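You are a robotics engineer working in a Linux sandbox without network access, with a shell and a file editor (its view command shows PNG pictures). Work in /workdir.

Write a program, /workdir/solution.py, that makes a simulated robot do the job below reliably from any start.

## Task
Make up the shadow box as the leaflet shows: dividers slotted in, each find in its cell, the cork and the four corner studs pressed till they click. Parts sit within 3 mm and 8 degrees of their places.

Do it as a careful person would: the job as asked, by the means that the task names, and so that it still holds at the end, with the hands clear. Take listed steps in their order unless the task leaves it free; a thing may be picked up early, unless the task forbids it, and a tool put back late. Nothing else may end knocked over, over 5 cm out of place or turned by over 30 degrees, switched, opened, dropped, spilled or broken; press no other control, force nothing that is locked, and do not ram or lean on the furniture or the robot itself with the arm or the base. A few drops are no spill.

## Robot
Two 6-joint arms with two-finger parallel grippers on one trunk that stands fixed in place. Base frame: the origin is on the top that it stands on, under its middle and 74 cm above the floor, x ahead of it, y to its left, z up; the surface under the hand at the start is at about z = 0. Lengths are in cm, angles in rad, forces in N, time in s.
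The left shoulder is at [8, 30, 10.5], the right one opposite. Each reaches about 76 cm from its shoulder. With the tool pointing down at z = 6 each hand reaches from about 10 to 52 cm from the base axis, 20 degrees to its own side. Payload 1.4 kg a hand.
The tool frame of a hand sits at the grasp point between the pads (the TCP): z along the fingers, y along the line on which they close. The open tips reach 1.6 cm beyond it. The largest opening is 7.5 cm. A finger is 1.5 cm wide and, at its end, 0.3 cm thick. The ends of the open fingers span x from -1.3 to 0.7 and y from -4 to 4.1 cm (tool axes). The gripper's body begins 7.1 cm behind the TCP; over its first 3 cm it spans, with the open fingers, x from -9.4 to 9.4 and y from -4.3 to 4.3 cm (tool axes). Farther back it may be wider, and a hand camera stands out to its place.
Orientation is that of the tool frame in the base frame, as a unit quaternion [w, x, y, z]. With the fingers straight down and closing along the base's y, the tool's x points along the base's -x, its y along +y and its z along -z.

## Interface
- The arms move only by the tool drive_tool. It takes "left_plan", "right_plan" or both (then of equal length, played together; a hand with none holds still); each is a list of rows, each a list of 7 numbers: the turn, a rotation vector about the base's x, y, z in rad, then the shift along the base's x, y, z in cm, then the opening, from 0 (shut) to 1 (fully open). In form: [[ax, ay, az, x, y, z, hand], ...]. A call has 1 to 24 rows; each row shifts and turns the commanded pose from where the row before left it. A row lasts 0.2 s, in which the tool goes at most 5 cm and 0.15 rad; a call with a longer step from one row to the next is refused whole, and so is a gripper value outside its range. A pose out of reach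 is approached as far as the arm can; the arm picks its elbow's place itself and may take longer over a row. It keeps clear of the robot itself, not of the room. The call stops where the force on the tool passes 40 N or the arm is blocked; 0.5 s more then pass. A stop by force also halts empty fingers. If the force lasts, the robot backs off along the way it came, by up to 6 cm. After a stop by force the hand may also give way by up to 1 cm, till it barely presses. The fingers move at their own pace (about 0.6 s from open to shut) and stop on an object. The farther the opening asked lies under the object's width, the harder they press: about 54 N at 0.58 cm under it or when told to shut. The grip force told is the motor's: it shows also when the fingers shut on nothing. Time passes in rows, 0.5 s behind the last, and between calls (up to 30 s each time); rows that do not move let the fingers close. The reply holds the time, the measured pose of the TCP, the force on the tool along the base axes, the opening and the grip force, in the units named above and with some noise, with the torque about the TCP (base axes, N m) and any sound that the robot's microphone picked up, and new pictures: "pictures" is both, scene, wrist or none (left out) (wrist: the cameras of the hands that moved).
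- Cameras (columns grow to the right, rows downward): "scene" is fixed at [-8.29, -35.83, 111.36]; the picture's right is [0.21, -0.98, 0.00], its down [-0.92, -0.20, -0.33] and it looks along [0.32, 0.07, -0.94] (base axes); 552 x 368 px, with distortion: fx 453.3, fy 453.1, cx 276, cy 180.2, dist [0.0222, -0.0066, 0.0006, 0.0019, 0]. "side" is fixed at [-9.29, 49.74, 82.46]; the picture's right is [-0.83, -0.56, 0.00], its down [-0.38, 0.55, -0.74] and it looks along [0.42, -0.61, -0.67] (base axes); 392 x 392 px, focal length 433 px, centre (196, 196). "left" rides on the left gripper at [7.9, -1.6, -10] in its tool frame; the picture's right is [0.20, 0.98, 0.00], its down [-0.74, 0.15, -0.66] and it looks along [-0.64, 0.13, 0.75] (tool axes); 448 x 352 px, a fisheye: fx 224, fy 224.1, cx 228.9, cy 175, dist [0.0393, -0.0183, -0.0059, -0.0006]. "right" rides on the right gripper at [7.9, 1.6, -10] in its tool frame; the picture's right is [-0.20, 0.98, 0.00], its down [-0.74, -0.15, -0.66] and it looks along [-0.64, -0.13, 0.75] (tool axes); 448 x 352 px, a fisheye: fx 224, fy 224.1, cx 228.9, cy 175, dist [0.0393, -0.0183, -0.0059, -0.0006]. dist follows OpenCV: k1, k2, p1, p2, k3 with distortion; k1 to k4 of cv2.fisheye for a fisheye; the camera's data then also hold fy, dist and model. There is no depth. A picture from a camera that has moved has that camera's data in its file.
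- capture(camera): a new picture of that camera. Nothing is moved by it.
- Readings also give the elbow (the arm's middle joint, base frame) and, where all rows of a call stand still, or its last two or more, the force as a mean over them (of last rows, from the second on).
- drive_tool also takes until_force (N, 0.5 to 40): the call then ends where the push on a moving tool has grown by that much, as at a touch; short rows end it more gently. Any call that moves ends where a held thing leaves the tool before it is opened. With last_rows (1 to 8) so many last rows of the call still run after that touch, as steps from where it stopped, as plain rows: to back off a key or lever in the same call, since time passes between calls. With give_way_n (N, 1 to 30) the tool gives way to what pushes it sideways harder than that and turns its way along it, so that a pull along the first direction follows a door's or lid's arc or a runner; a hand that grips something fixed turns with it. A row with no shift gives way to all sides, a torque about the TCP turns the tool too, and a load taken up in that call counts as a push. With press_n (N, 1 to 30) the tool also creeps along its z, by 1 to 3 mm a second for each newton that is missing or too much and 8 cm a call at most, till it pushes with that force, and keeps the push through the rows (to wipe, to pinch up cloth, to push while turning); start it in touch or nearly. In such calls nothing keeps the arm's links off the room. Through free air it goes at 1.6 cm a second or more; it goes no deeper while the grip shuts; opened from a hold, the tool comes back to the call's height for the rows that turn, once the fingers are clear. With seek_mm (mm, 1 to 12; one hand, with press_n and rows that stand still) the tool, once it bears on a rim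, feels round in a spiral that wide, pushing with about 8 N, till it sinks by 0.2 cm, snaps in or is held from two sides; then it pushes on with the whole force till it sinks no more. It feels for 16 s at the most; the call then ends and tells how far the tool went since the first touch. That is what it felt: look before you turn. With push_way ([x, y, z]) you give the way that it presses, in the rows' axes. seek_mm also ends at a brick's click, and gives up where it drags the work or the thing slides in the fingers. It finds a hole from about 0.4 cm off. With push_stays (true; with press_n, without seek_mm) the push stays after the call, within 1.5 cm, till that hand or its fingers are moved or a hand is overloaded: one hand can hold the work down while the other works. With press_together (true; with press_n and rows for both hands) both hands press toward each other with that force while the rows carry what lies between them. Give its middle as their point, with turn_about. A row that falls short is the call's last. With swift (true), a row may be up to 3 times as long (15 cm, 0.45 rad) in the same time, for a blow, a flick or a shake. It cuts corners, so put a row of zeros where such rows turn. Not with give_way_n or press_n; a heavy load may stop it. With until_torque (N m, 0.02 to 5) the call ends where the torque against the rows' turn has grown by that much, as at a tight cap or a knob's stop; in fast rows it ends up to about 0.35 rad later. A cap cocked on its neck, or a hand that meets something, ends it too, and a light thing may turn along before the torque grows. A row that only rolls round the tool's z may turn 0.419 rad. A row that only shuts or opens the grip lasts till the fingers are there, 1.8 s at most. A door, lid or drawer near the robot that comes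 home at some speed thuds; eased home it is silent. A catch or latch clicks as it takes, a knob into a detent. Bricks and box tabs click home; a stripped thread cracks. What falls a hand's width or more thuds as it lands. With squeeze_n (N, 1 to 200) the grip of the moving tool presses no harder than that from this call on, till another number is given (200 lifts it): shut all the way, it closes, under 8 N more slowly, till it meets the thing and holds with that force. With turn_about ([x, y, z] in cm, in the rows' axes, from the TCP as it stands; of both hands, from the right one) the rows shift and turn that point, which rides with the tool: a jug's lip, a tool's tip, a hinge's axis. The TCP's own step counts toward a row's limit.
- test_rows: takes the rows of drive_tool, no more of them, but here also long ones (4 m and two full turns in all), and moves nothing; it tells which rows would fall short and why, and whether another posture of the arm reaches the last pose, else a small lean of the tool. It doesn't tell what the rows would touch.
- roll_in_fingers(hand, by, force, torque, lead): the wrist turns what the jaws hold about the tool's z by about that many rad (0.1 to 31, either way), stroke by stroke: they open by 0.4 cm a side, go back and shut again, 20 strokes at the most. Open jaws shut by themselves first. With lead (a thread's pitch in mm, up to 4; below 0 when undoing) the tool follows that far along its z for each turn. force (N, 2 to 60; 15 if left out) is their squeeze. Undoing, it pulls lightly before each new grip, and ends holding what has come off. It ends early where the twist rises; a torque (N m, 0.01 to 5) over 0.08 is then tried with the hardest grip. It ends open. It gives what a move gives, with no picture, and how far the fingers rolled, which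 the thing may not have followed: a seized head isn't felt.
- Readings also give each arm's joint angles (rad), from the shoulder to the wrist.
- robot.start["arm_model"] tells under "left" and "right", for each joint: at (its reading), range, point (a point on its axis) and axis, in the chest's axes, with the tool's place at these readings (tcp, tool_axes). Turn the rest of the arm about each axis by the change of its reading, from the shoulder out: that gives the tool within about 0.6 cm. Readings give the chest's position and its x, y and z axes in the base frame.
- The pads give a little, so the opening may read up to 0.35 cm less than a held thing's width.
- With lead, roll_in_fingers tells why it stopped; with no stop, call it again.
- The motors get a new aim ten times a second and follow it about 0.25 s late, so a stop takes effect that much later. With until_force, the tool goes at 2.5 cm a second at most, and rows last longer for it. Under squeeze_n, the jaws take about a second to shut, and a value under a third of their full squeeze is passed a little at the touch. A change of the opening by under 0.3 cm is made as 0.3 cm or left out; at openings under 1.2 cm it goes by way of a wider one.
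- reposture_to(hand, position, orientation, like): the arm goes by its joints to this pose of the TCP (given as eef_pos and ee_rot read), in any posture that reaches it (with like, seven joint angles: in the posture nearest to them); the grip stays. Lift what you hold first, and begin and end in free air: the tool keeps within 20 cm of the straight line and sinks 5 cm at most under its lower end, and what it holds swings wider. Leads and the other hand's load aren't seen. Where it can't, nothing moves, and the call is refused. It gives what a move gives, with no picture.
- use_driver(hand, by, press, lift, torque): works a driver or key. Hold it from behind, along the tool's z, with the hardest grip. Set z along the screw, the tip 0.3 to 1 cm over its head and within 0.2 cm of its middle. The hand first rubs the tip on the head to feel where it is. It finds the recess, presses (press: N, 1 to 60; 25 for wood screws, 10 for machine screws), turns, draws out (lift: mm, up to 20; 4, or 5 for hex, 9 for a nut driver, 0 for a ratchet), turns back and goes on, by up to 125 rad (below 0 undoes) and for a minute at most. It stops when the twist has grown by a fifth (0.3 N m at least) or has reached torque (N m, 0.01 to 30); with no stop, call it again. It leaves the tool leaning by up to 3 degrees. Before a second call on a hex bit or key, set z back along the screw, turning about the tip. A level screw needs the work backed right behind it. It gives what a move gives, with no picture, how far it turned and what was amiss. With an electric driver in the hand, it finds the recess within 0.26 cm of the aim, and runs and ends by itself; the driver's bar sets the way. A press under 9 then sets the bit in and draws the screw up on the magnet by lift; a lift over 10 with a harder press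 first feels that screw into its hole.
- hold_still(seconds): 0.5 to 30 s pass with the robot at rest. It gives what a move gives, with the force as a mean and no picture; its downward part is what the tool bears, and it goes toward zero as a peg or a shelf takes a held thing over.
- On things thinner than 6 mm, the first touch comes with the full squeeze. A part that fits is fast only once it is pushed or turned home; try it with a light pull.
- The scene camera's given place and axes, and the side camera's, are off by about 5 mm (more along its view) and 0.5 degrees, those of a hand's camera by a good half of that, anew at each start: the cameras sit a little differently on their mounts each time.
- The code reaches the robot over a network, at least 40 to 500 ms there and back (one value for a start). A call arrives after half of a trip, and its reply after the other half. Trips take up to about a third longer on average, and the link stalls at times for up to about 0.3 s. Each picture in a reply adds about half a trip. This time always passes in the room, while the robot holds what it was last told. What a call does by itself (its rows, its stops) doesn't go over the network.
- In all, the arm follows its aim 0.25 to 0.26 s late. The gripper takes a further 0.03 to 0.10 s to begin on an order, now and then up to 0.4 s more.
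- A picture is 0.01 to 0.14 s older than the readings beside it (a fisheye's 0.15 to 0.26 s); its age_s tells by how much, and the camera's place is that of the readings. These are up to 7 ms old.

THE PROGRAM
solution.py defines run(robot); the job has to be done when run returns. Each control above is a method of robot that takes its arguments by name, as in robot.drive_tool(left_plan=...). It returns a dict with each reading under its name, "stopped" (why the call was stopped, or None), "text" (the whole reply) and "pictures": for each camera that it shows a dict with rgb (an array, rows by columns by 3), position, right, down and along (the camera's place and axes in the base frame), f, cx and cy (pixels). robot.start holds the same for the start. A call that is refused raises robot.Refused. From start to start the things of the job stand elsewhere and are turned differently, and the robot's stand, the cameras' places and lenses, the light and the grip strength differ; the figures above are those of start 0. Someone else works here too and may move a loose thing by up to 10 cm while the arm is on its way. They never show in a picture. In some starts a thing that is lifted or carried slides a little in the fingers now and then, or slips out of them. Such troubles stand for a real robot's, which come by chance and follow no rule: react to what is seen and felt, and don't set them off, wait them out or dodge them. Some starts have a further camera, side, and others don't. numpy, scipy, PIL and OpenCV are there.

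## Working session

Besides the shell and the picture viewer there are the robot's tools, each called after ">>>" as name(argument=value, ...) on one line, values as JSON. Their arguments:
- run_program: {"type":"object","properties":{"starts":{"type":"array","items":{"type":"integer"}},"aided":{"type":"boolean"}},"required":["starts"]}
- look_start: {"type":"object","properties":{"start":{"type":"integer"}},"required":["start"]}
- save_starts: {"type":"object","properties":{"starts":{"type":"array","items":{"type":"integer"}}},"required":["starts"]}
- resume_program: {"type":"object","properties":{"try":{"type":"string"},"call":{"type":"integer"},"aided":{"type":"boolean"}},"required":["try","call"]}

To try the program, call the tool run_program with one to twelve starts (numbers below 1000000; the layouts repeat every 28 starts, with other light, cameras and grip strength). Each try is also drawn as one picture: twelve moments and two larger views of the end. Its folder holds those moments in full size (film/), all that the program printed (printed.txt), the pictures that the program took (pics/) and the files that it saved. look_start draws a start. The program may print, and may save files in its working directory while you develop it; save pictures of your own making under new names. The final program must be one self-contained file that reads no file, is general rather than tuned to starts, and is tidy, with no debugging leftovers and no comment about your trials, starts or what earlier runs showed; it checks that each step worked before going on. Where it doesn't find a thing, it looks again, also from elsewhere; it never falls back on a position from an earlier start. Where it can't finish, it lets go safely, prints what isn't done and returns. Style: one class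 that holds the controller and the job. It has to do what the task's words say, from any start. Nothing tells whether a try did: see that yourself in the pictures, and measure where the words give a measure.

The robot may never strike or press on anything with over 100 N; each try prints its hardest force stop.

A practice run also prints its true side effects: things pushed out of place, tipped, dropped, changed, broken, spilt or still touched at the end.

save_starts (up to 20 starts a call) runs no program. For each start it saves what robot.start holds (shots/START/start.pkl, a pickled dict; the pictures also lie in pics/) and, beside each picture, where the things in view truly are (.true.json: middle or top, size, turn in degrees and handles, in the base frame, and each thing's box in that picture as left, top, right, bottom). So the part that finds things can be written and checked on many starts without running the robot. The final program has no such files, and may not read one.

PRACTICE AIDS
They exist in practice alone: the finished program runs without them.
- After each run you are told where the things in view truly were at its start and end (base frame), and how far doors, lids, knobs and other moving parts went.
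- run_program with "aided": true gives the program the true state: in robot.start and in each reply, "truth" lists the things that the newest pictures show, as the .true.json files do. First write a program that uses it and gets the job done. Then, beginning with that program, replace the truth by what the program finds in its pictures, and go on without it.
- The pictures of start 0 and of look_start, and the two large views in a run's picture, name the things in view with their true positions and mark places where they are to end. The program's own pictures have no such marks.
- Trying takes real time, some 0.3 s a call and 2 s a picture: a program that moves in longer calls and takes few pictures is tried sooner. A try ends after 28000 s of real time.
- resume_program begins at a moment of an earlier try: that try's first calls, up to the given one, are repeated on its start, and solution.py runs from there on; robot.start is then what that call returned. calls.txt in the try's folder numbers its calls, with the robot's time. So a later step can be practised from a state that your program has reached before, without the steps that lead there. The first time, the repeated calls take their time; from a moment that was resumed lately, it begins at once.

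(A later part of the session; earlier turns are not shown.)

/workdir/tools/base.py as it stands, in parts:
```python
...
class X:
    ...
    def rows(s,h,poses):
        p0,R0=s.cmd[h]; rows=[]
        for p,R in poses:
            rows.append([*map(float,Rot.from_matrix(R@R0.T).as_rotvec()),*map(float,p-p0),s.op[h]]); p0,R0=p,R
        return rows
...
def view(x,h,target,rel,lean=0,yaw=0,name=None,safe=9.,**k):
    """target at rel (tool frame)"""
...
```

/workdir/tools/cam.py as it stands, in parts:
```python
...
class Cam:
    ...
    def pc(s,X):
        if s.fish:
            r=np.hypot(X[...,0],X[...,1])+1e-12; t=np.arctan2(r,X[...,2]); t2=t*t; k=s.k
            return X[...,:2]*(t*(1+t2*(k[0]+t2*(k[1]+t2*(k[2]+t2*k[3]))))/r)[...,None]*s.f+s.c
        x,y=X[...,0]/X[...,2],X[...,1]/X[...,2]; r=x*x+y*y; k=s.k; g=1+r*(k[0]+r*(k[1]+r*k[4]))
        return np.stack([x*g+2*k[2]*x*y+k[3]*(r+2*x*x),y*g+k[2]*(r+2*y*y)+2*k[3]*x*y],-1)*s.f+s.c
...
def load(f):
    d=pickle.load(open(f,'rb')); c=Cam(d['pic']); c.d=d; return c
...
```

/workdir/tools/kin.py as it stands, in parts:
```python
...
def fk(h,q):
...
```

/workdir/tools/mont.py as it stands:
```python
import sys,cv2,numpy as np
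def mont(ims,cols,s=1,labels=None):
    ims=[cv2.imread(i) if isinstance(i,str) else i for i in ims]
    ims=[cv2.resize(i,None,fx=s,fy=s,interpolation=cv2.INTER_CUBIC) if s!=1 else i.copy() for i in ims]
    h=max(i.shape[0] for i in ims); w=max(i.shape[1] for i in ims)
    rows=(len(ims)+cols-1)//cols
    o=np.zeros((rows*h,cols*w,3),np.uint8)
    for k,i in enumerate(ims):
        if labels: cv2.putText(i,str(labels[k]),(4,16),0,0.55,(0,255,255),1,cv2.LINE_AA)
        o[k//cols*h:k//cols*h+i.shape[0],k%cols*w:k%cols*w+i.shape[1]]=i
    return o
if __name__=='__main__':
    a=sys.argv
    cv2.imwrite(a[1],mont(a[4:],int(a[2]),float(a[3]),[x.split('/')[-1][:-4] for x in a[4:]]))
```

View /workdir/v/a.png

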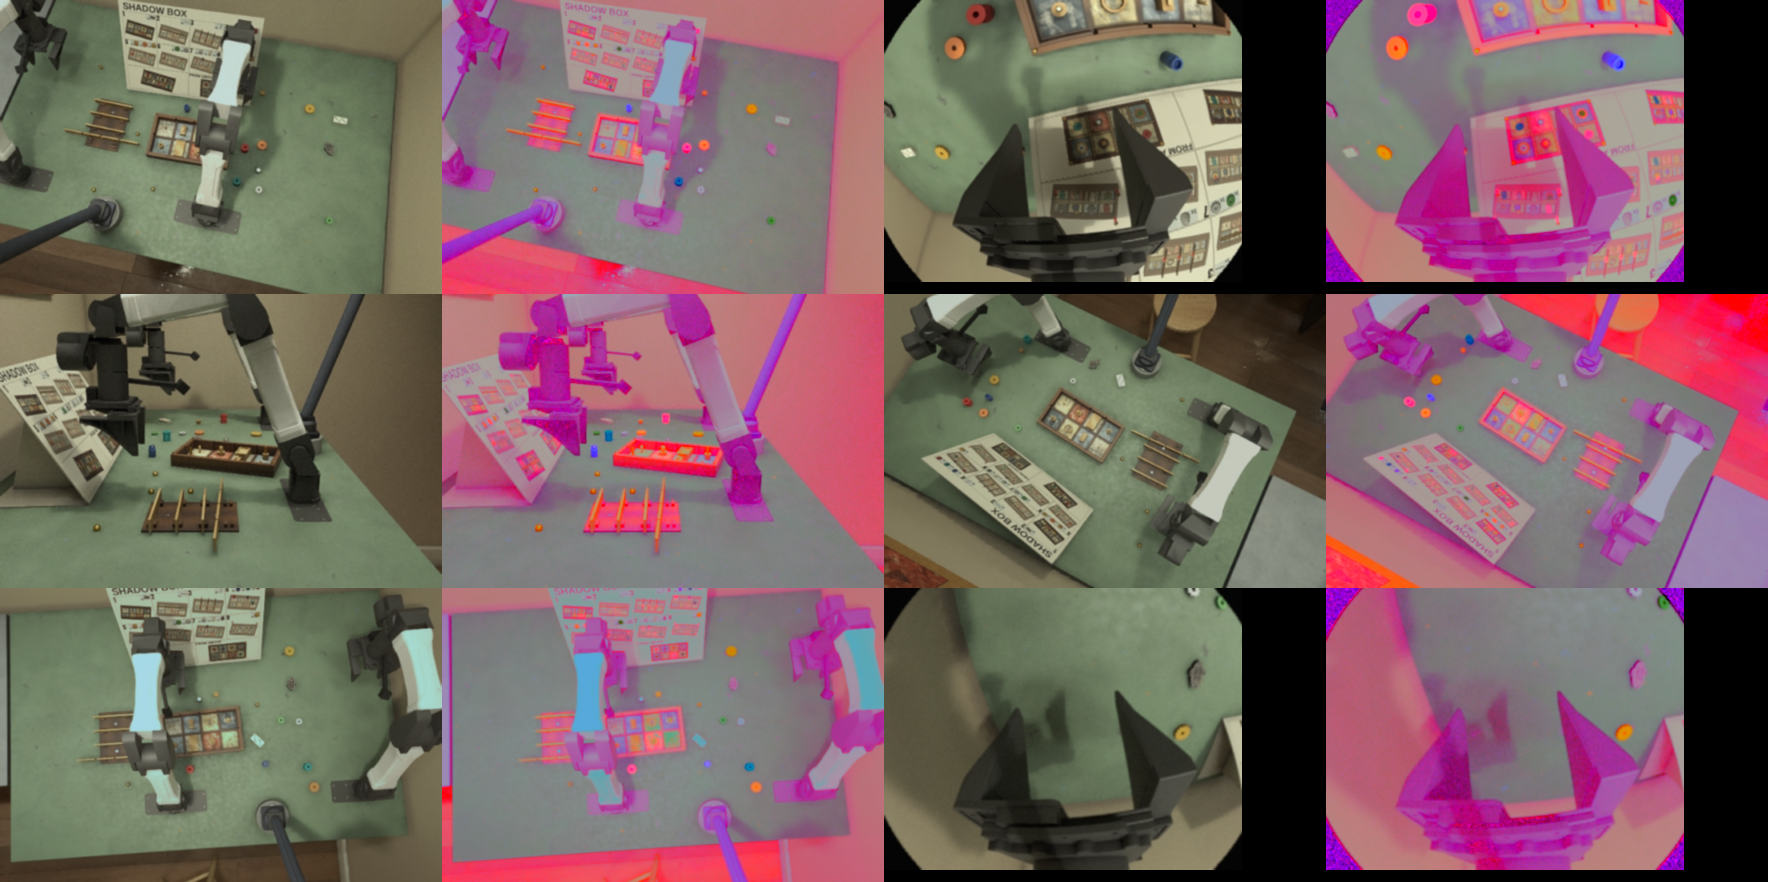

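```bash
mkdir -p /workdir/src && cd /workdir/src && cat > a_geometry.py <<'E'
"""Make up the shadow box: slot in the dividers, set each find in its cell, press in the cork and the studs.

The hand cameras do the measuring. Each arm is calibrated against the box, each part is fitted as a
solid model on the table, in the fingers and in its place, and the soft arm is servoed onto the target.
Lengths are in cm and angles in rad; poses are 4 x 4 matrices.
"""
from functools import lru_cache
from types import SimpleNamespace as Record

import cv2
import numpy as np
from scipy.ndimage import gaussian_filter1d
from scipy.optimize import linear_sum_assignment

cv2.setNumThreads(1)
norm = np.linalg.norm
DEG = np.pi / 180
HANDS = ("left", "right")


# ---------------------------------------------------------------------------------------------- poses

def pose(place=(0, 0, 0), turn=(0, 0, 0)):
    """The pose at a place, turned by a rotation vector."""
    T = np.eye(4)
    T[:3, :3] = cv2.Rodrigues(np.array(turn, float))[0]
    T[:3, 3] = place
    return T


def flat_pose(x, y, yaw=0.0, z=0.0):
    return pose((x, y, z), (0, 0, yaw))


def inverse(T):
    out = np.eye(4)
    out[:3, :3] = T[:3, :3].T
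    out[:3, 3] = -T[:3, 3] @ T[:3, :3]
    return out


def apply(T, points):
    return np.asarray(points) @ T[:3, :3].T + T[:3, 3]


def turn_of(T):
    """The rotation vector of a pose."""
    R = T[:3, :3]
    sine = np.array([R[2, 1] - R[1, 2], R[0, 2] - R[2, 0], R[1, 0] - R[0, 1]]) / 2
    if np.trace(R) < 0:
        return cv2.Rodrigues(R)[0].ravel()
    return sine / np.sinc(np.arcsin(min(1.0, norm(sine))) / np.pi) if np.trace(R) > 2 else cv2.Rodrigues(R)[0].ravel()


def offset(A, B):
    """Pose B in the axes of pose A, as [shift, turn]."""
    D = inverse(A) @ B
    return np.r_[D[:3, 3], turn_of(D)]


def nudged(T, step):
    """The pose moved by [shift, turn] in its own axes."""
    return T @ pose(step[:3], step[3:])


def shifted(T, shift):
    """The pose moved along the axes that it is given in."""
    return pose(shift) @ T


def raised(T, height):
    return shifted(T, (0, 0, height))


def yaw_of(T):
    return np.arctan2(T[1, 0], T[0, 0])


def tilt_of(T):
    return np.arccos(np.clip(T[2, 2], -1, 1))


def levelled(T, z=0.0):
    return flat_pose(T[0, 3], T[1, 3], yaw_of(T), z)


def wrap(angle, period=2 * np.pi):
    return (angle + period / 2) % period - period / 2


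def tool_pose(place, yaw, lean=0.0):
    """The tool pointing down, its camera looking along yaw, its fingers leaning that way by lean."""
    return pose(place, (0, 0, yaw)) @ pose(turn=(0, np.pi - lean, 0))


def pose_from_reading(place, quaternion):
    w, v = quaternion[0], np.array(quaternion[1:], float)
    return pose(place, v / max(norm(v), 1e-9) * 2 * np.arctan2(norm(v), w))


def pose_from_axes(place, axes):
    u, _, vt = np.linalg.svd(np.array(axes, float).T)
    T = pose(place)
    T[:3, :3] = u @ vt
    return T


E
cat > b_arm.py <<'E'
# ------------------------------------------------------------------------------------------------ arm

SHOULDER = {"left": np.array([6, 30, 10.5]), "right": np.array([6, -30, 10.5])}
MIRROR = {"left": np.diag([1.0, -1, 1, 1]), "right": np.eye(4)}
JOINT_LOW = np.array([-2.583, -1.536, 0.035, -1.536, 0.035, -2.059])
JOINT_HIGH = np.array([3.019, 2.059, 3.054, 1.536, 3.107, 2.059])
UPPER_ARM, FOREARM, WRIST = 26.4, np.array([-6, 0, 24.5]), 7.4
TCP_FROM_WRIST = np.array([4.4, 0, 16.63])
CAMERA_MOUNT = pose_from_axes((7.88, 1.63, -10), [(-0.203, 0.9792, 0), (-0.7384, -0.153, -0.6568),
                                                  (-0.6431, -0.1334, 0.754)])
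CAMERA = {"right": CAMERA_MOUNT, "left": MIRROR["left"] @ CAMERA_MOUNT @ np.diag([-1.0, 1, 1, 1])}
FULL_OPENING = 7.5
TIP = 1.6  # how far the fingertips reach beyond the TCP
QUARTER_TURN = pose(turn=(-np.pi / 2, 0, 0))


def forward(hand, q):
    """The poses of the upper arm, the forearm, the wrist and the tool at these joint angles."""
    upper = pose(turn=(0, 0, q[0])) @ pose((2, 0, 0), (0, q[1], 0))
    fore = upper @ pose((0, 0, UPPER_ARM), (0, q[2], 0))
    wrist = fore @ pose(FOREARM, (0, q[3], 0))
    tool = wrist @ pose((0, 0, WRIST), (q[4], 0, 0)) @ pose(turn=(0, q[5], 0)) @ QUARTER_TURN @ pose(TCP_FROM_WRIST)
    return pose(SHOULDER[hand]) @ MIRROR[hand] @ np.array([upper, fore, wrist, tool]) @ MIRROR[hand]


def joints_for(hand, T):
    """The joint angles that give this tool pose, or None where it is too far."""
    T = MIRROR[hand] @ shifted(T, -SHOULDER[hand]) @ MIRROR[hand]
    wrist = apply(T, -TCP_FROM_WRIST)
    azimuth = np.arctan2(wrist[1], wrist[0])
    T = pose(turn=(0, 0, -azimuth)) @ T
    pitch, swing = np.arctan2(T[0, 2], T[2, 2]) % (2 * np.pi), np.arccos(np.clip(T[1, 2], -1, 1))
    roll = (pose(turn=(0, pitch, 0)) @ pose(turn=(swing, 0, 0))).T[:3, :3] @ T[:3, 0]
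    out, up = np.hypot(*wrist[:2]) - 2 - WRIST * np.sin(pitch), wrist[2] - WRIST * np.cos(pitch)
    length = norm(FOREARM)
    cosine = (out ** 2 + up ** 2 - UPPER_ARM ** 2 - length ** 2) / (2 * UPPER_ARM * length)
    if abs(cosine) > 1:
        return None
    bend = np.arccos(cosine)
    shoulder = np.arctan2(out, up) - np.arctan2(length * np.sin(bend), UPPER_ARM + length * cosine)
    elbow = bend - np.arctan2(FOREARM[0], FOREARM[2])
    return np.array([azimuth, shoulder, elbow, pitch - shoulder - elbow, swing, np.arctan2(-roll[2], roll[0])])


def joint_margin(q):
    """How far the joints are from their ends and the elbow from being stretched."""
    return -1.0 if q is None else min((q - JOINT_LOW).min(), (JOINT_HIGH - q).min(), q[2] - 0.45)


def joint_errors(errors, q):
    """How far the links stand from the motors' readings: six offsets and four sags under gravity."""
    upper, fore, hand = np.sin(np.cumsum(q[1:4]))
    return errors[:6] + [0, errors[6] * upper + errors[7] * fore, errors[8] * fore, errors[9] * hand, 0, 0]


E
cat > c_models.py <<'E'
# --------------------------------------------------------------------------------------- solid models
# A model is a union of upright cones (x, y, bottom radius, top radius, bottom, top) and blocks
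# (x, y, half length, half width, bottom, top), with sampled lines (point, direction) for its other edges.

def line(a, b, spacing=0.4):
    a, b = np.array(a, float), np.array(b, float)
    count = max(1, round(norm(b - a) / spacing))
    along = (np.arange(count)[:, None] + 0.5) / count
    return np.c_[a + (b - a) * along, np.tile((b - a) / norm(b - a), (count, 1))]


def outline(corners, z, spacing=0.4, closed=True):
    ends = zip(corners, [*corners[1:], corners[0]] if closed else corners[1:])
    return np.vstack([line((*a, z), (*b, z), spacing) for a, b in ends])


def rectangle(x, y, a, b, z, spacing=0.6):
    return outline([(x - a, y - b), (x + a, y - b), (x + a, y + b), (x - a, y + b)], z, spacing)


def circle(x, y, radius, z, spacing=0.3):
    angle = np.linspace(0, 2 * np.pi, max(8, round(2 * np.pi * radius / spacing)), endpoint=False)
    cos, sin = np.cos(angle), np.sin(angle)
    return np.c_[x + radius * cos, y + radius * sin, 0 * angle + z, -sin, cos, 0 * angle]


def block_edges(x, y, a, b, bottom, top, spacing=0.6):
    corners = [line((x + i * a, y + j * b, bottom), (x + i * a, y + j * b, top), spacing)
               for i in (-1, 1) for j in (-1, 1)]
    return np.vstack([rectangle(x, y, a, b, bottom, spacing), rectangle(x, y, a, b, top, spacing), *corners])


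def model(cones=(), blocks=(), lines=()):
    return Record(cones=np.array(cones, float).reshape(-1, 6), blocks=np.array(blocks, float).reshape(-1, 6),
                  lines=np.vstack([np.empty((0, 6)), *lines]))


def edges_of(solid, eye):
    """The model's lines and the sides of its cones as seen from the eye."""
    found = [solid.lines]
    for x, y, low, high, bottom, top in solid.cones:
        away = eye[:2] - (x, y)
        touching = (low + (high - low) * (eye[2] - bottom) / (top - bottom)) / max(norm(away), 1e-6)
        if abs(touching) < 1:
            for angle in np.arctan2(away[1], away[0]) + np.array([-1, 1]) * np.arccos(touching):
                cos, sin = np.cos(angle), np.sin(angle)
                found.append(line((x + low * cos, y + low * sin, bottom), (x + high * cos, y + high * sin, top), 0.35))
    return np.vstack(found)


def hides(solid, eye, points, swell=-0.03):
    """Which of the points the model, grown by swell, hides from the eye."""
    sight = eye - points
    sight[np.abs(sight) < 1e-9] = 1e-9
    hidden = np.zeros(len(points), bool)
    if len(solid.blocks):
        x, y, a, b, bottom, top = solid.blocks.T
        ends = [(corner[None] - points[:, None]) / sight[:, None]
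                for corner in (np.c_[x - a, y - b, bottom] - swell, np.c_[x + a, y + b, top] + swell)]
        hidden |= (np.maximum(np.minimum(*ends).max(2), 0) < np.minimum(np.maximum(*ends).min(2), 1)).any(1)
    if len(solid.cones):
        x, y, low, high, bottom, top = solid.cones.T
        ends = [(z - points[:, 2:]) / sight[:, 2:] for z in (bottom - swell, top + swell)]
        first, last = np.maximum(np.minimum(*ends), 0), np.minimum(np.maximum(*ends), 1)
        dx, dy = points[:, :1] - x, points[:, 1:2] - y
        nearest = -(dx * sight[:, :1] + dy * sight[:, 1:2]) / (sight[:, :2] ** 2).sum(1, keepdims=True)
        for t in (first, last, np.clip(nearest, first, last)):
            radius = low + (high - low) * np.clip((points[:, 2:] + t * sight[:, 2:] - bottom) / (top - bottom), 0, 1)
            hidden |= ((first < last) & (np.hypot(dx + t * sight[:, :1], dy + t * sight[:, 1:2]) < radius + swell)).any(1)
    return hidden


def distance_to(solid, points):
    """The distance of each point from the model; below zero inside it."""
    gaps = []
    x, y, z = (points[:, i:i + 1] for i in range(3))
    if len(solid.blocks):
        cx, cy, a, b, bottom, top = solid.blocks.T
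        gaps.append(np.stack([abs(x - cx) - a, abs(y - cy) - b, np.maximum(bottom - z, z - top)]))
    if len(solid.cones):
        cx, cy, low, high, bottom, top = solid.cones.T
        side = np.hypot(x - cx, y - cy) - np.maximum(low, high)
        gaps.append(np.stack([side, np.minimum(side, 0), np.maximum(bottom - z, z - top)]))
    gaps = np.concatenate(gaps, 2)
    return (norm(np.maximum(gaps, 0), axis=0) + np.minimum(gaps.max(0), 0)).min(1)


E
cat > d_vision.py <<'E'
# --------------------------------------------------------------------------------------------- vision

def lens_of(picture):
    return (picture["f"], picture.get("fy", picture["f"]), picture["cx"], picture["cy"],
            tuple(picture.get("dist", [0] * 5)), picture.get("model") == "fisheye", picture["rgb"].shape[:2])


def project(lens, points):
    """The pixels of points given in the camera's axes."""
    fx, fy, cx, cy, k, fisheye, _ = lens
    x, y, z = np.moveaxis(points, -1, 0)
    if fisheye:
        radius = np.hypot(x, y) + 1e-12
        angle = np.arctan2(radius, z)
        scale = angle * np.polyval([*k[::-1], 1], np.minimum(angle, 1.2) ** 2) / radius
        return np.stack([x * scale * fx + cx, y * scale * fy + cy], -1)
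    x, y = x / np.maximum(z, 1e-3), y / np.maximum(z, 1e-3)
    square = np.minimum(x * x + y * y, 1)
    scale = np.polyval([k[4], k[1], k[0], 1], square) + 2 * k[2] * np.clip(y, -1, 1) + 2 * k[3] * np.clip(x, -1, 1)
    return np.stack([(x * scale + k[3] * square) * fx + cx, (y * scale + k[2] * square) * fy + cy], -1)


@lru_cache(maxsize=8)
def pixel_rays(lens):
    """The unit ray of every pixel, in the camera's axes."""
    fx, fy, cx, cy, _, fisheye, shape = lens
    pixels = np.indices(shape)[::-1].transpose(1, 2, 0)
    plane = (pixels - (cx, cy)) / (fx, fy)
    for _ in range(8):
        radius = norm(plane, axis=2, keepdims=True)
        rays = np.dstack([plane * np.sinc(radius / np.pi), np.cos(radius)] if fisheye else [plane, np.ones(shape)])
        plane = plane + (pixels - project(lens, rays)) / (fx, fy)
    return (rays / norm(rays, axis=2, keepdims=True)).astype(np.float32)


def sample(image, pixels, outside=0.0):
    """The image's values at pixels of shape (rows, columns, 2)."""
    return cv2.remap(image, pixels.astype(np.float32), None, cv2.INTER_LINEAR, borderValue=(outside,) * 3)


def edge_strength(image, pixels, normals, reach):
    """Steps along the normals, and the relative colour change at each of them."""
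    steps = np.arange(-reach - 2, reach + 2.01, 0.5)
    across = pixels[:, None] + normals[:, None] * steps[:, None]
    along = (normals[:, ::-1] * (-1, 1))[:, None] * 0.8
    colour = sum(cv2.remap(image, (across + side * along).astype(np.float32), None, cv2.INTER_CUBIC,
                           borderMode=cv2.BORDER_REPLICATE) for side in (-1, 0, 1)) / 3
    change = gaussian_filter1d(colour, 1.0 if reach < 4 else 2.0, axis=1, order=1) * 2
    return steps, norm(change, axis=2) / (colour.mean((1, 2))[:, None] + 40)


def seen_edges(view, solid, T, others=()):
    """The edge points of the model at pose T in the camera's axes that show, their pixels and their normals."""
    eye = inverse(T)[:3, 3]
    edges = edges_of(solid, eye)
    edges = edges[~hides(solid, eye, edges[:, :3])]
    points = apply(T, edges[:, :3])
    pixels = project(view.lens, points)
    tangents = (project(view.lens, points + 0.01 * edges[:, 3:] @ T[:3, :3].T) - pixels) * 100
    length = norm(tangents, axis=1)
    keep = (length * norm(points, axis=1) > 0.25 * view.lens[0]) & (sample(view.clear, pixels[None])[0] > 200)
    for other, where in others:
        back = inverse(where)
        keep &= ~hides(other, back[:3, 3], apply(back, points), 0.12)
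    return edges[keep, :3], pixels[keep], (tangents[:, ::-1] * (1, -1) / (length[:, None] + 1e-9))[keep]


def match_edges(view, pixels, normals, reach):
    """For each edge point: how far along its normal the picture's edge lies, and how much that counts."""
    steps, strength = edge_strength(view.image, pixels, normals, reach)
    before, here, after = strength[:, :-2], strength[:, 1:-1], strength[:, 2:]
    steps = steps[1:-1]
    merit = ((here >= before) & (here > after) & (abs(steps) <= reach)) * here ** 0.7 * np.exp(-0.5 * (steps / reach) ** 2)
    best = np.arange(len(pixels)), merit.argmax(1)
    fraction = 0.25 * (before[best] - after[best]) / np.minimum(before[best] - 2 * here[best] + after[best], -1e-9)
    weight = np.minimum(1, here[best] / 0.15) * (merit[best] > 0) * (here[best] > 0.035)
    return steps[best[1]] + np.clip(fraction, -0.25, 0.25), weight


def edge_jacobian(lens, T, points, normals):
    """How the points move along their normals with a [shift, turn] of the model."""
    moved = project(lens, apply(T, points[None] + np.r_[np.zeros((1, 3)), np.eye(3) * 1e-3][:, None]))
    slope = ((moved[1:] - moved[0]) * normals).sum(2).T * 1e3
    return np.c_[slope, np.cross(points, slope)]


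def fit(view, solid, expected, spread, reaches, start=None, others=()):
    """Fit the model's pose in the camera's axes to the picture's edges.

    It is expected with the given spread (standard deviations or a covariance of [shift, turn]). Returns the
    pose, the information that the picture holds on it, and the share of its edge points that were found.
    """
    T = expected if start is None else start
    prior = np.diag(np.array(spread, float) ** -2) if np.ndim(spread) == 1 else np.linalg.inv(spread)
    result = Record(pose=T, information=np.zeros((6, 6)), share=0.0, count=0)
    for reach in reaches:
        points, pixels, normals = seen_edges(view, solid, T, others)
        if len(points) < 8:
            break
        misses, weight = match_edges(view, pixels, normals, reach)
        J = edge_jacobian(view.lens, T, points, normals)
        scale, step = max(0.35, reach / 4), np.zeros(6)
        for turn in range(5):
            robust = weight ** 2 / (1 + ((misses - J @ step) / (scale if turn else 3 * scale)) ** 2) / (2 * scale) ** 2
            information = J.T @ (J * robust[:, None])
            step = np.linalg.solve(information + prior, J.T @ (robust * misses) - prior @ offset(expected, T))
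        T = nudged(T, step)
        found = (abs(misses - J @ step) < 0.7) * np.minimum(1, 2 * weight)
        result = Record(pose=T, information=information, share=found.mean(), count=found.sum())
    return result


E
cat > /workdir/tools/lib.py <<'E'
# dev loader: executes the source pieces in one namespace
import glob as _g, pickle, sys, time, json, os
for _f in sorted(_g.glob('/workdir/src/[a-z]_*.py')): exec(compile(open(_f).read(),_f,'exec'),globals())
np.set_printoptions(precision=3,suppress=True,linewidth=170)
from mont import mont
def draw(view,solid,T,s=3,others=(),im=None,col=(255,255,0),r=8):
    if im is None: im=cv2.resize(np.clip(view.image,0,255).astype(np.uint8)[...,::-1],None,fx=s,fy=s,interpolation=cv2.INTER_CUBIC)
    for u in seen_edges(view,solid,T,others)[1]: cv2.circle(im,tuple(int(v) for v in ((u+.5)*s-.5)*8),r,col,-1,cv2.LINE_AA,3)
    return im
def crop(im,uv,s,half):
    c=((np.asarray(uv)+.5)*s).astype(int); h=int(half*s); p=cv2.copyMakeBorder(im,h,h,h,h,cv2.BORDER_CONSTANT)
    c=np.clip(c,0,[im.shape[1],im.shape[0]]); return p[c[1]:c[1]+2*h,c[0]:c[0]+2*h][::-1,::-1].copy()
E
cd /workdir; cat > /tmp/f.py <<'E'
import sys; sys.path.insert(0,'/workdir/tools')
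from lib import *
import kin
rng=np.random.default_rng(0)
for h in HANDS:
  for i in range(3):
    q=np.array([0,.4,1.5,1.1,1.57,0])+rng.normal(size=6)*.4
    T=forward(h,q)[3]; p,R=kin.fk(h,q); print(abs(T[:3,3]-p).max(),abs(T[:3,:3]-R).max(),abs(joints_for(h,T)-q).max())
print(CAMERA['left'])
t=time.time(); [forward(h,q) for _ in range(1000)]; print(time.time()-t); t=time.time(); [joints_for(h,T) for _ in range(1000)]; print(time.time()-t)
for a in (1e-6,1e-4,.3,1,2,3): print(turn_of(pose(turn=(0,a*.6,a*.8)))/a, cv2.Rodrigues(pose(turn=(0,a*.6,a*.8))[:3,:3])[0].ravel()/a)
d=pickle.load(open('shots/0/start.pkl','rb'))
from cam import Cam
for n,p in d['pictures'].items():
    L=lens_of(p); r=pixel_rays(L); print(n,abs(Cam(p).pc(r.astype(float))-np.indices(L[-1])[::-1].transpose(1,2,0))[20:-20,40:-40].max())
print(pose_from_reading(d['left_eef_pos'],d['left_ee_rot']),tool_pose((1,2,3),0,.1))
E
python /tmp/f.py
```

```text
0.0 5.551115123125783e-17 6.661338147750939e-16
7.105427357601002e-15 2.220446049250313e-16 4.440892098500626e-16
0.0 2.220446049250313e-16 3.3306690738754696e-16
0.0 5.551115123125783e-17 8.881784197001252e-16
3.552713678800501e-15 1.1102230246251565e-16 2.220446049250313e-16
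0.0 2.220446049250313e-16 4.440892098500626e-16
[[  0.203  -0.738  -0.643   7.88 ]
 [  0.979   0.153   0.133  -1.63 ]
 [ -0.     -0.657   0.754 -10.   ]
 [  0.      0.      0.      1.   ]]
0.12745404243469238
0.09930586814880371
[0.  0.6 0.8] [0. 0. 0.]
[0.  0.6 0.8] [-0.   0.6  0.8]
[0.  0.6 0.8] [0.  0.6 0.8]
[0.  0.6 0.8] [0.  0.6 0.8]
[0.  0.6 0.8] [0.  0.6 0.8]
[0.  0.6 0.8] [0.  0.6 0.8]
scene 1.558308531457442e-05
right 1.1492892099340679e-05
left 1.1492892099340679e-05
side 1.262696912363026e-05
[[-1.    -0.    -0.014 39.66 ]
 [ 0.     1.    -0.004 29.69 ]
 [ 0.014 -0.004 -1.    11.7  ]
 [ 0.     0.     0.     1.   ]] [[-0.995  0.     0.1    1.   ]
 [ 0.     1.     0.     2.   ]
 [-0.1    0.    -0.995  3.   ]
 [ 0.     0.     0.     1.   ]]
```

```bash
cd /workdir; python - <<'E'
import re
s=open('src/a_geometry.py').read()
a=s.index('def turn_of'); b=s.index('def offset')
s=s[:a]+'''def turn_of(T):
    """The rotation vector of a pose."""
    return cv2.Rodrigues(T[:3, :3])[0].ravel()


'''+s[b:]
open('src/a_geometry.py','w').write(s)
E
cat > tools/bundle.py <<'E'
# generic bundle fit of model parameters; obs: list of Records(view, T(object->camera), prior spread, expected, build(P)->solid, others, group)
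from lib import *
def bundle(obs,P,free,reaches,psig=.3,log=True):
    groups=sorted({o.group for o in obs},key=str); nf=len(free); P0=dict(P)
    for reach in reaches:
        N=nf+6*len(groups); A=np.zeros((N,N)); rows=[]
        for o in obs:
            eye=inverse(o.T)[:3,3]; sol=o.build(P); E=edges_of(sol,eye)
            pts,px,nr=seen_edges(o.view,sol,o.T,getattr(o,'others',()))
            if len(pts)<5: continue
            idx=np.array([np.argmin(abs(E[:,:3]-p).sum(1)) for p in pts])
            m,w=match_edges(o.view,px,nr,reach); J=np.zeros((len(m),N)); g=nf+6*groups.index(o.group)
            J[:,g:g+6]=edge_jacobian(o.view.lens,o.T,pts,nr)
            for i,f in enumerate(free):
                for e in (1e-4,-1e-4):
                    E2=edges_of(o.build({**P,f:P[f]+e}),eye)
                    if len(E2)==len(E): break
                J[:,i]=((project(o.view.lens,apply(o.T,E2[idx,:3]))-px)*nr).sum(1)/e
            rows.append((J,m,w)); o.last=(J,m,w)
        J,m,w=(np.concatenate(x) for x in zip(*rows)); x=np.zeros(N); sc=max(.3,reach/4)
        pr=np.r_[np.full(nf,psig**-2),np.zeros(N-nf)]; b0=np.r_[[P0[f]-P[f] for f in free],np.zeros(N-nf)]
        for k,g in enumerate(groups):
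            o=next(o for o in obs if o.group==g); pr[nf+6*k:nf+6*k+6]=np.array(o.spread,float)**-2; b0[nf+6*k:nf+6*k+6]=-offset(o.expected,o.T)
        for it in range(6):
            W=w**2/(1+((m-J@x)/(sc if it else 3*sc))**2)/(2*sc)**2; A=J.T@(J*W[:,None])+np.diag(pr); x=np.linalg.solve(A,J.T@(W*m)+pr*b0)
        for i,f in enumerate(free): P[f]+=x[i]
        for o in obs: k=nf+6*groups.index(o.group); o.T=nudged(o.T,x[k:k+6])
    sd=np.sqrt(np.diag(np.linalg.inv(A)))
    if log: print('res %.2f'%np.median(abs(m-J@x)[w>0]),' '.join(f'{f}={P[f]:.3f}({sd[i]*1e3:.0f})' for i,f in enumerate(free)))
    return P
E
cat > tools/fingercal.py <<'E'
import sys; sys.path.insert(0,'/workdir/tools')
from bundle import *
P=dict(tx=.5,ty=.0,tz=1.6,ox=.5,oy=.28,oz=1.3,kx=.3,ky=.62,kz=-1.0,sx=.3,sy=2.2,sz=-4.8,bx=-.6,by=0.02,bz=1.5,cx=-3.0,cy=.15,cz=-1.6,dx=-4.5,dy=.3,dz=-4)
def L(a,b,n):
    return line(a,b,norm(np.array(a)-b)/n)
def build(o,cy):
    def f(P):
        g=Record(**P); out=[]
        for s in(-1,1):
            V=lambda n:(P[n+'x'],s*(o/2+P[n+'y']),P[n+'z'])
            out+=[L(V('o'),V('k'),8),L(V('k'),V('s'),10)]
            if abs(cy)<o/2-.5 or s*cy<0 and o>1: out+=[L(V('b'),V('c'),10),L(V('c'),V('d'),5)]
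            a=np.array(V('t')); out.append(L(a,a+[0,s*.12,0],1)); out.append(out[-1]); out.append(out[-1])
        return model(lines=out)
    return f
obs=[]
def add(p,h,o,g):
    v=Record(image=p['rgb'].astype(np.float32),lens=lens_of(p),clear=np.full(p['rgb'].shape[:2],255,np.uint8))
    T=inverse(CAMERA[h]); obs.append(Record(view=v,T=T,expected=T,spread=[.25,.2,.25,.004,.004,.004],build=build(o,CAMERA[h][1,3]),group=g,h=h))
for s in range(28):
    d=pickle.load(open(f'shots/{s}/start.pkl','rb'))
    for h in HANDS: add(d['pictures'][h],h,7.5,(s,h))
for f in ['o10','o5','o2','o0']:
    d=pickle.load(open(f'runs/008_start11/{f}_right.pkl','rb')); 
    for k in range(3): add(d['pic'],'right',min(7.5,d['right_opening']),(11,'right'))
for o in obs[:56]: o.T=fit(o.view,o.build(P),o.T,o.spread,(8,6,4)).pose
for o in obs[56:]: o.T=obs[23].T
free=[k for k in P if k not in('oz','sz','cz','dz','tz','bz')]
bundle(obs,P,free,(5,4,3,3,2,2,2,1.5,1.5))
for h in HANDS:
    e=np.array([np.r_[inverse(o.T)[:3,3]-CAMERA[h][:3,3],turn_of(inverse(o.T)@inverse(CAMERA[h]))/DEG] for o in obs[:56] if o.h==h]); print(h,e.mean(0),e.std(0)); print(e[[0,11]])
pickle.dump(P,open('v/finger.pkl','wb'))
cv2.imwrite('v/a.png',mont([draw(o.view,o.build(P),o.T,3)[350:900,250:1150] for o in (obs[2],obs[7],obs[59],obs[62])],2,.9))
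E
python tools/fingercal.py
```

```text
res 0.11 tx=0.522(38) ty=0.000(300) ox=0.630(36) oy=0.298(15) kx=0.660(34) ky=0.731(10) kz=-1.251(40) sx=0.678(37) sy=2.192(24) bx=-0.504(66) by=-0.018(12) cx=-3.264(59) cy=0.097(10) dx=-5.355(74) dy=0.249(14)
left [-0.013  0.039 -0.    -0.047  0.02  -0.016] [0.254 0.16  0.363 0.071 0.062 0.051]
[[-0.103 -0.119  0.471 -0.035  0.118 -0.001]
 [ 0.347 -0.257 -0.429 -0.009 -0.055 -0.035]]
right [ 0.017  0.028 -0.032 -0.023 -0.024 -0.006] [0.252 0.191 0.255 0.092 0.05  0.059]
[[-0.131  0.221  0.178 -0.087 -0.086  0.007]
 [ 0.475  0.043 -0.065  0.037 -0.019 -0.159]]
```

View /workdir/v/a.png

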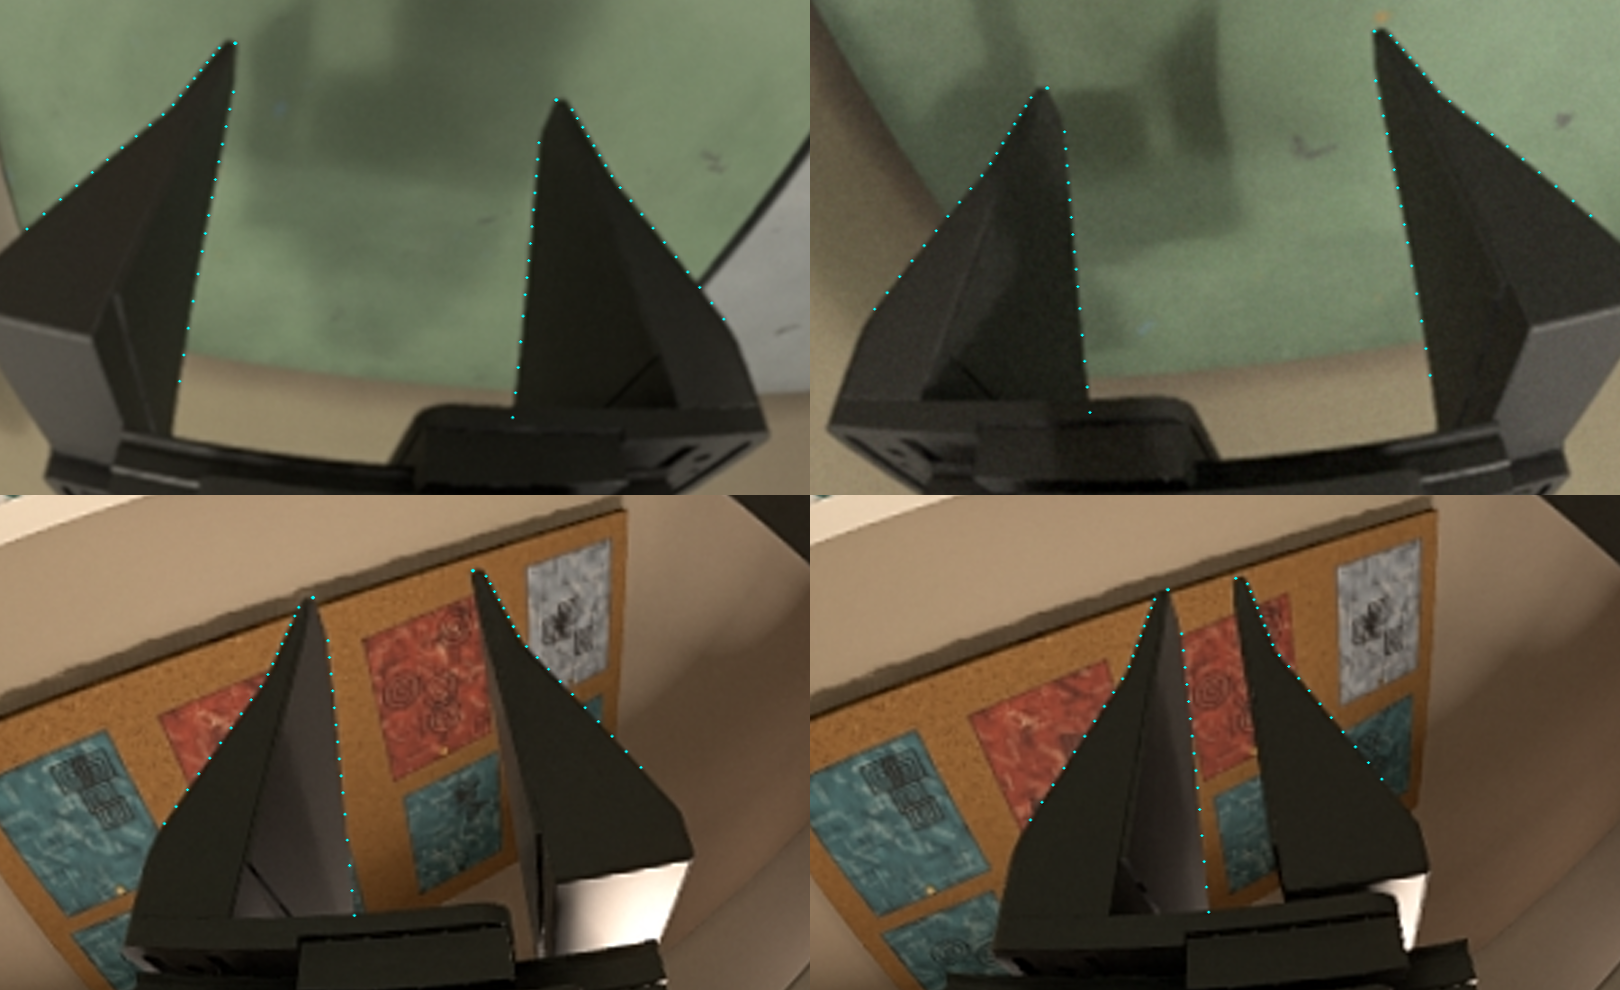

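```bash
cd /workdir; python - <<'E'
import json,glob,collections
names=collections.Counter()
for f in glob.glob('shots/*/pics/*.true.json'):
    d=json.load(open(f)); 
    for t in (d if isinstance(d,list) else d.get('things',d)): names[t['name']]+=1
print(names)
d=json.load(open('shots/0/pics/000_scene.true.json')); 
for t in d[:20]: print(t)
E
python -c "
import pickle,sys; sys.path.insert(0,'/workdir/tools')
from cam import *
P,cs=pickle.load(open('/workdir/v/cal2.pkl','rb')); print({k:round(float(v),2) for k,v in P.items()})"; ls shots/0/pics
```

```text
Counter({'short divider': 336, 'shadow box': 112, 'tiny bottle': 112, 'large cog': 112, 'small cog': 112, 'large disc bead': 112, 'small disc bead': 112, 'domino': 112, 'resin mask': 112, 'thimble': 112, 'long divider': 112, 'cork': 112, 'red spool': 108, 'teal spool': 108, 'corner stud': 8})
{'H': 2.96, 'xi': 11.81, 'yi': 6.1, 'F': 0.48, 'cx': 2.68, 'cy': 2.87, 'px': 6.03, 'py': 3.19, 'slot': 0.23, 'xs': 12.2, 'ys': 6.5, 'Hl': 2.94, 'X': 12.9, 'Y': 7.19, 'pegr': 0.28, 'pegh': 2.34, 'postr': 0.79, 'posth': 1.95, 'pinr': 0.29, 'pinh': 3.92, 'ringR': 1.43, 'ringr': 1.06, 'ringh': 1.11, 'tbR': 1.05, 'tbh': 1.38, 'tpr': 0.52, 'tph': 2.78, 'blx': 0.79, 'bly': 1.49, 'blh': 2.13, 'tgx': 0.27, 'tgy': 0.77, 'tgh': 2.6, 'trx': 1.48, 'try_': 2.59, 'trh': 2.28, 'tix': 1.14, 'tiy': 2.26, 'kx': 12.35, 'ky': 6.65, 'kr': 0.17, 'kh': 3.5, 'fy': 3.15, 'fx': 6.0}
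000_left.json
000_left.png
000_left.true.json
000_right.json
000_right.png
000_right.true.json
000_scene.json
000_scene.png
000_scene.true.json
000_side.json
000_side.png
000_side.true.jsonTraceback (most recent call last):
  File "<stdin>", line 8, in <module>
KeyError: slice(None, 20, None)
```

```bash
cd /workdir; python - <<'E'
import json,glob,collections
d=json.load(open('shots/0/pics/000_scene.true.json')); print({k:v for k,v in d.items() if k!='things'})
for t in d['things'][:20]: print({k:v for k,v in t.items() if k!='box'})
import numpy as np
for s in range(28):
    d=json.load(open(f'shots/{s}/pics/000_scene.true.json')); T={t['name']:t for t in d['things']}
    f=lambda n:(T[n].get('middle')[:2],T[n].get('turn',T[n].get('turn_deg')))
    print(s,f('shadow box'),f('long divider'),f('short divider'))
E
```

```text
{'time_s': 0.0}
{'name': 'shadow box', 'centre': [27.9, -19.5, 2.1], 'size': [25.8, 14.4, 4.1], 'yaw': -88.0, 'tilt': 0, 'foot_top_z': [0.0, 4.1]}
{'name': 'red spool', 'centre': [29.3, -36.9, 1.4], 'size': [2.4, 2.3, 2.8], 'yaw': -178.0, 'tilt': 0, 'foot_top_z': [0.0, 2.8]}
{'name': 'teal spool', 'centre': [18.2, -36.5, 1.4], 'size': [2.4, 2.3, 2.8], 'yaw': -89.0, 'tilt': 0, 'foot_top_z': [0.0, 2.8]}
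{'name': 'tiny bottle', 'centre': [38.9, -15.5, 1.6], 'size': [2.0, 2.0, 3.1], 'yaw': -158.0, 'tilt': 0, 'foot_top_z': [0.0, 3.1]}
{'name': 'large cog', 'centre': [48.0, -55.4, 0.4], 'size': [3.4, 3.4, 0.8], 'yaw': -138.0, 'tilt': 0, 'foot_top_z': [0.0, 0.8]}
{'name': 'small cog', 'centre': [17.4, -43.7, 0.4], 'size': [2.3, 2.3, 0.8], 'yaw': -81.0, 'tilt': 0, 'foot_top_z': [0.0, 0.8]}
{'name': 'large disc bead', 'centre': [31.9, -42.1, 0.4], 'size': [3.0, 3.0, 0.8], 'yaw': 51.0, 'tilt': 0, 'foot_top_z': [0.0, 0.8]}
{'name': 'small disc bead', 'centre': [12.6, -66.0, 0.4], 'size': [2.1, 2.1, 0.8], 'yaw': -165.0, 'tilt': 0, 'foot_top_z': [0.0, 0.8]}
{'name': 'domino', 'centre': [46.0, -65.8, 0.5], 'size': [2.2, 4.4, 0.9], 'yaw': 180.0, 'tilt': 0, 'foot_top_z': [0.0, 0.9]}
{'name': 'resin mask', 'centre': [35.3, -63.5, 0.5], 'size': [3.1, 4.6, 0.9], 'yaw': 118.0, 'tilt': 0, 'foot_top_z': [0.0, 0.9]}
{'name': 'thimble', 'centre': [23.2, -42.4, 1.1], 'size': [1.8, 1.7, 2.2], 'yaw': -77.0, 'tilt': 0, 'foot_top_z': [0.0, 2.2]}
{'name': 'long divider', 'centre': [23.1, 8.6, 1.8], 'size': [24.3, 0.4, 2.6], 'yaw': -89.0, 'tilt': 0, 'foot_top_z': [0.5, 3.1]}
{'name': 'short divider', 'centre': [26.0, 8.3, 1.8], 'size': [12.9, 0.4, 2.6], 'yaw': -90.0, 'tilt': 0, 'foot_top_z': [0.5, 3.1]}
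{'name': 'short divider', 'centre': [30.5, 8.3, 1.8], 'size': [12.9, 0.4, 2.6], 'yaw': -90.0, 'tilt': 0, 'foot_top_z': [0.5, 3.1]}
{'name': 'short divider', 'centre': [35.0, 8.3, 1.8], 'size': [12.9, 0.4, 2.6], 'yaw': -90.0, 'tilt': 0, 'foot_top_z': [0.5, 3.1]}
{'name': 'cork', 'centre': [50.2, -39.0, 0.7], 'size': [1.6, 1.6, 1.4], 'yaw': 82.0, 'tilt': 0, 'foot_top_z': [0.0, 1.4]}Traceback (most recent call last):
  File "<stdin>", line 8, in <module>
  File "<stdin>", line 7, in <lambda>
TypeError: 'NoneType' object is not subscriptable
```

```bash
cd /workdir; cat > /tmp/f.py <<'E'
import sys; sys.path.insert(0,'/workdir/tools')
from lib import *
def feats(p):
    lens=lens_of(p); C=pose_from_axes(p['position'],[p['right'],p['down'],p['along']])
    L=np.log(cv2.GaussianBlur(p['rgb'].astype(np.float32),(0,0),.7)+4)
    F=np.dstack([L[...,0]-L[...,2],L[...,1]-(L[...,0]+L[...,2])/2,L.mean(2)])
    r=pixel_rays(lens)@C[:3,:3].T; g=C[:3,3]+r*(-C[2,3]/np.minimum(r[...,2:],-1e-3))
    m=(g[...,0]>0)&(g[...,0]<50)&(abs(g[...,1])<50)&(F[...,1]>.09)&(F[...,2]>3.7)
    t=np.median(F[m],0); return lens,C,(F-t*[1,0,1]).astype(np.float32),t
S={k:[] for k in('rim','wall','plate','div','in','table')}
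for s in range(28):
    d=pickle.load(open(f'shots/{s}/start.pkl','rb')); th=json.load(open(f'shots/{s}/pics/000_scene.true.json'))['things']; T={t['name']:t for t in th}
    B=flat_pose(*T['shadow box']['centre'][:2],T['shadow box']['yaw']*DEG); D=T['long divider']
    print(s,T['shadow box']['centre'][:2],T['shadow box']['yaw'],D['centre'],D['yaw'],T['short divider']['centre'][:2],T['short divider']['yaw'],end=' | \n'[:3+s%2])
    for n in('scene','side'):
        lens,C,F,t=feats(d['pictures'][n]); S['table'].append(t)
        def smp(P): return sample(F,project(lens,apply(inverse(C),P))[None],np.nan)[0]
        x=smp(apply(B,rectangle(0,0,12.35,6.65,3.1)[:,:3])); S['rim'].append(np.nanmedian(x,0))
        x=smp(apply(B,rectangle(0,0,9,3,.7)[:,:3])); S['in'].append(np.nanmedian(x,0))
        Dp=flat_pose(*T['short divider']['centre'][:2],T['short divider']['yaw']*DEG)
        x=np.stack([smp(apply(Dp,line((-6,y,3.1),(6,y,3.1))[:,:3])) for y in np.arange(-1,1,.1)]); x=np.nanmedian(x,1); S['div'].append(x[np.argmax(x[:,1]+x[:,2]*.2)]); S['plate'].append(x[np.argmin(x[:,1])])
for k,v in S.items():
    if v: print(k,np.nanpercentile(v,[5,25,50,75,95],axis=0).T.round(2).tolist())
d=pickle.load(open(f'shots/0/start.pkl','rb')); lens,C,F,t=feats(d['pictures']['scene'])
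for n,(x,y) in dict(paper=(280,15),paper2=(175,105),wall=(450,30),wall2=(530,200),floor=(100,340),white=(285,90),black=(270,170),counter=(15,70),nearwall=(480,100)).items(): print(n,np.median(F[y-2:y+3,x-2:x+3].reshape(-1,3),0))
d=pickle.load(open(f'shots/9/start.pkl','rb')); lens,C,F,t=feats(d['pictures']['scene'])
for n,(x,y) in dict(paper=(100,200),wall=(250,100),back=(30,220),white=(340,130)).items(): print(n,np.median(F[y-2:y+3,x-2:x+3].reshape(-1,3),0))
E
python /tmp/f.py 2>&1 | grep -v Warn
```

```text
0 [27.9, -19.5] -88.0 [23.1, 8.6, 1.8] -89.0 [35.0, 8.3] -90.0 | 1 [27.8, -9.9] -92.0 [21.5, 18.3, 1.8] -90.0 [35.0, 18.3] -90.0 | 
2 [28.7, 10.5] -92.0 [21.5, 38.3, 1.8] -90.0 [35.0, 38.3] -90.0 | 3 [27.6, 14.9] -90.0 [22.9, 43.4, 1.8] -86.0 [35.0, 43.3] -90.0 | 
4 [21.3, -3.1] 168.0 [16.5, 23.3, 1.8] -90.0 [30.0, 23.3] -90.0 | 5 [27.2, 6.8] -178.0 [21.5, 28.3, 1.8] -90.0 [35.0, 28.3] -90.0 | 
6 [26.7, 13.8] -87.0 [21.5, 43.3, 1.8] -90.0 [35.0, 43.3] -90.0 | 7 [28.0, -20.0] -90.0 [21.5, 8.3, 1.8] -90.0 [35.0, 8.3] -90.0 | 
8 [28.0, -10.0] -90.0 [21.5, 18.3, 1.8] -90.0 [35.0, 18.3] -90.0 | 9 [20.9, 9.0] -17.0 [23.3, 38.5, 1.8] -93.0 [35.0, 38.3] -90.0 | 
10 [27.8, -1.0] -88.0 [21.5, 28.3, 1.8] -90.0 [35.0, 28.3] -90.0 | 11 [27.0, -0.9] -94.0 [21.5, 28.3, 1.8] -90.0 [35.0, 28.3] -90.0 | 
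12 [26.5, -14.8] -2.0 [21.5, 8.3, 1.8] -90.0 [35.0, 8.3] -90.0 | 13 [26.8, -8.5] -90.0 [21.5, 18.3, 1.8] -90.0 [35.0, 18.3] -90.0 | 
14 [29.6, -9.7] -95.0 [23.3, 18.3, 1.8] -88.0 [35.0, 18.3] -90.0 | 15 [30.5, 20.6] -81.0 [21.5, 48.3, 1.8] -90.0 [35.0, 48.3] -90.0 | 
16 [27.4, -3.5] -86.0 [21.5, 28.3, 1.8] -90.0 [35.0, 28.3] -90.0 | 17 [30.7, -2.4] -97.0 [21.5, 28.3, 1.8] -90.0 [35.0, 28.3] -90.0 | 
18 [28.0, -10.0] -90.0 [21.5, 18.3, 1.8] -90.0 [35.0, 18.3] -90.0 | 19 [28.0, 10.0] -90.0 [21.5, 38.3, 1.8] -90.0 [35.0, 38.3] -90.0 | 
20 [22.7, -13.4] -90.0 [16.5, 13.3, 1.8] -90.0 [30.0, 13.3] -90.0 | 21 [27.8, 20.3] -88.0 [21.5, 48.3, 1.8] -90.0 [35.0, 48.3] -90.0 | 
22 [26.8, 10.6] -83.0 [22.7, 38.3, 1.8] -92.0 [35.0, 38.3] -90.0 | 23 [28.0, 0.0] -90.0 [21.5, 28.3, 1.8] -90.0 [35.0, 28.3] -90.0 | 
24 [31.0, 9.2] -165.0 [23.0, 38.5, 1.8] -94.0 [35.0, 38.3] -90.0 | 25 [31.4, 12.4] -93.0 [21.5, 38.3, 1.8] -90.0 [35.0, 38.3] -90.0 | 
26 [24.0, 9.9] -89.0 [21.5, 38.3, 1.8] -90.0 [35.0, 38.3] -90.0 | 27 [26.0, -26.3] -56.0 [10.4, 0.8, 1.8] -48.0 [18.9, 9.4] -45.0 | 
rim [[0.15, 0.29, 0.37, 0.48, 0.63], [-0.01, -0.0, 0.02, 0.03, 0.06], [-1.06, -0.61, -0.29, -0.18, -0.09]]
plate [[0.02, 0.24, 0.28, 0.33, 0.52], [-0.03, -0.01, 0.02, 0.08, 0.09], [-0.86, -0.64, -0.44, 0.01, 0.2]]
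div [[-0.01, 0.04, 0.23, 0.31, 0.39], [0.03, 0.06, 0.07, 0.13, 0.15], [-0.42, -0.15, -0.01, 0.1, 0.19]]
in [[0.06, 0.14, 0.17, 0.2, 0.47], [0.01, 0.03, 0.04, 0.05, 0.06], [-0.34, 0.02, 0.14, 0.2, 0.24]]
table [[0.08, 0.12, 0.14, 0.17, 0.24], [0.12, 0.13, 0.14, 0.15, 0.15], [4.81, 4.89, 4.94, 4.97, 5.04]]
paper [0.171 0.033 0.025]
paper2 [0.066 0.02  0.39 ]
wall [ 0.241  0.057 -0.093]
wall2 [0.212 0.046 0.053]
floor [ 0.414 -0.023 -0.696]
white [-0.189  0.005  0.6  ]
black [-0.008  0.002  0.105]
counter [-0.065  0.002  0.065]
nearwall [ 0.03   0.146 -0.252]
paper [ 0.145  0.017 -0.275]
wall [0.219 0.048 0.041]
back [ 0.199  0.065 -0.452]
white [ 0.041  0.035 -0.006]
```

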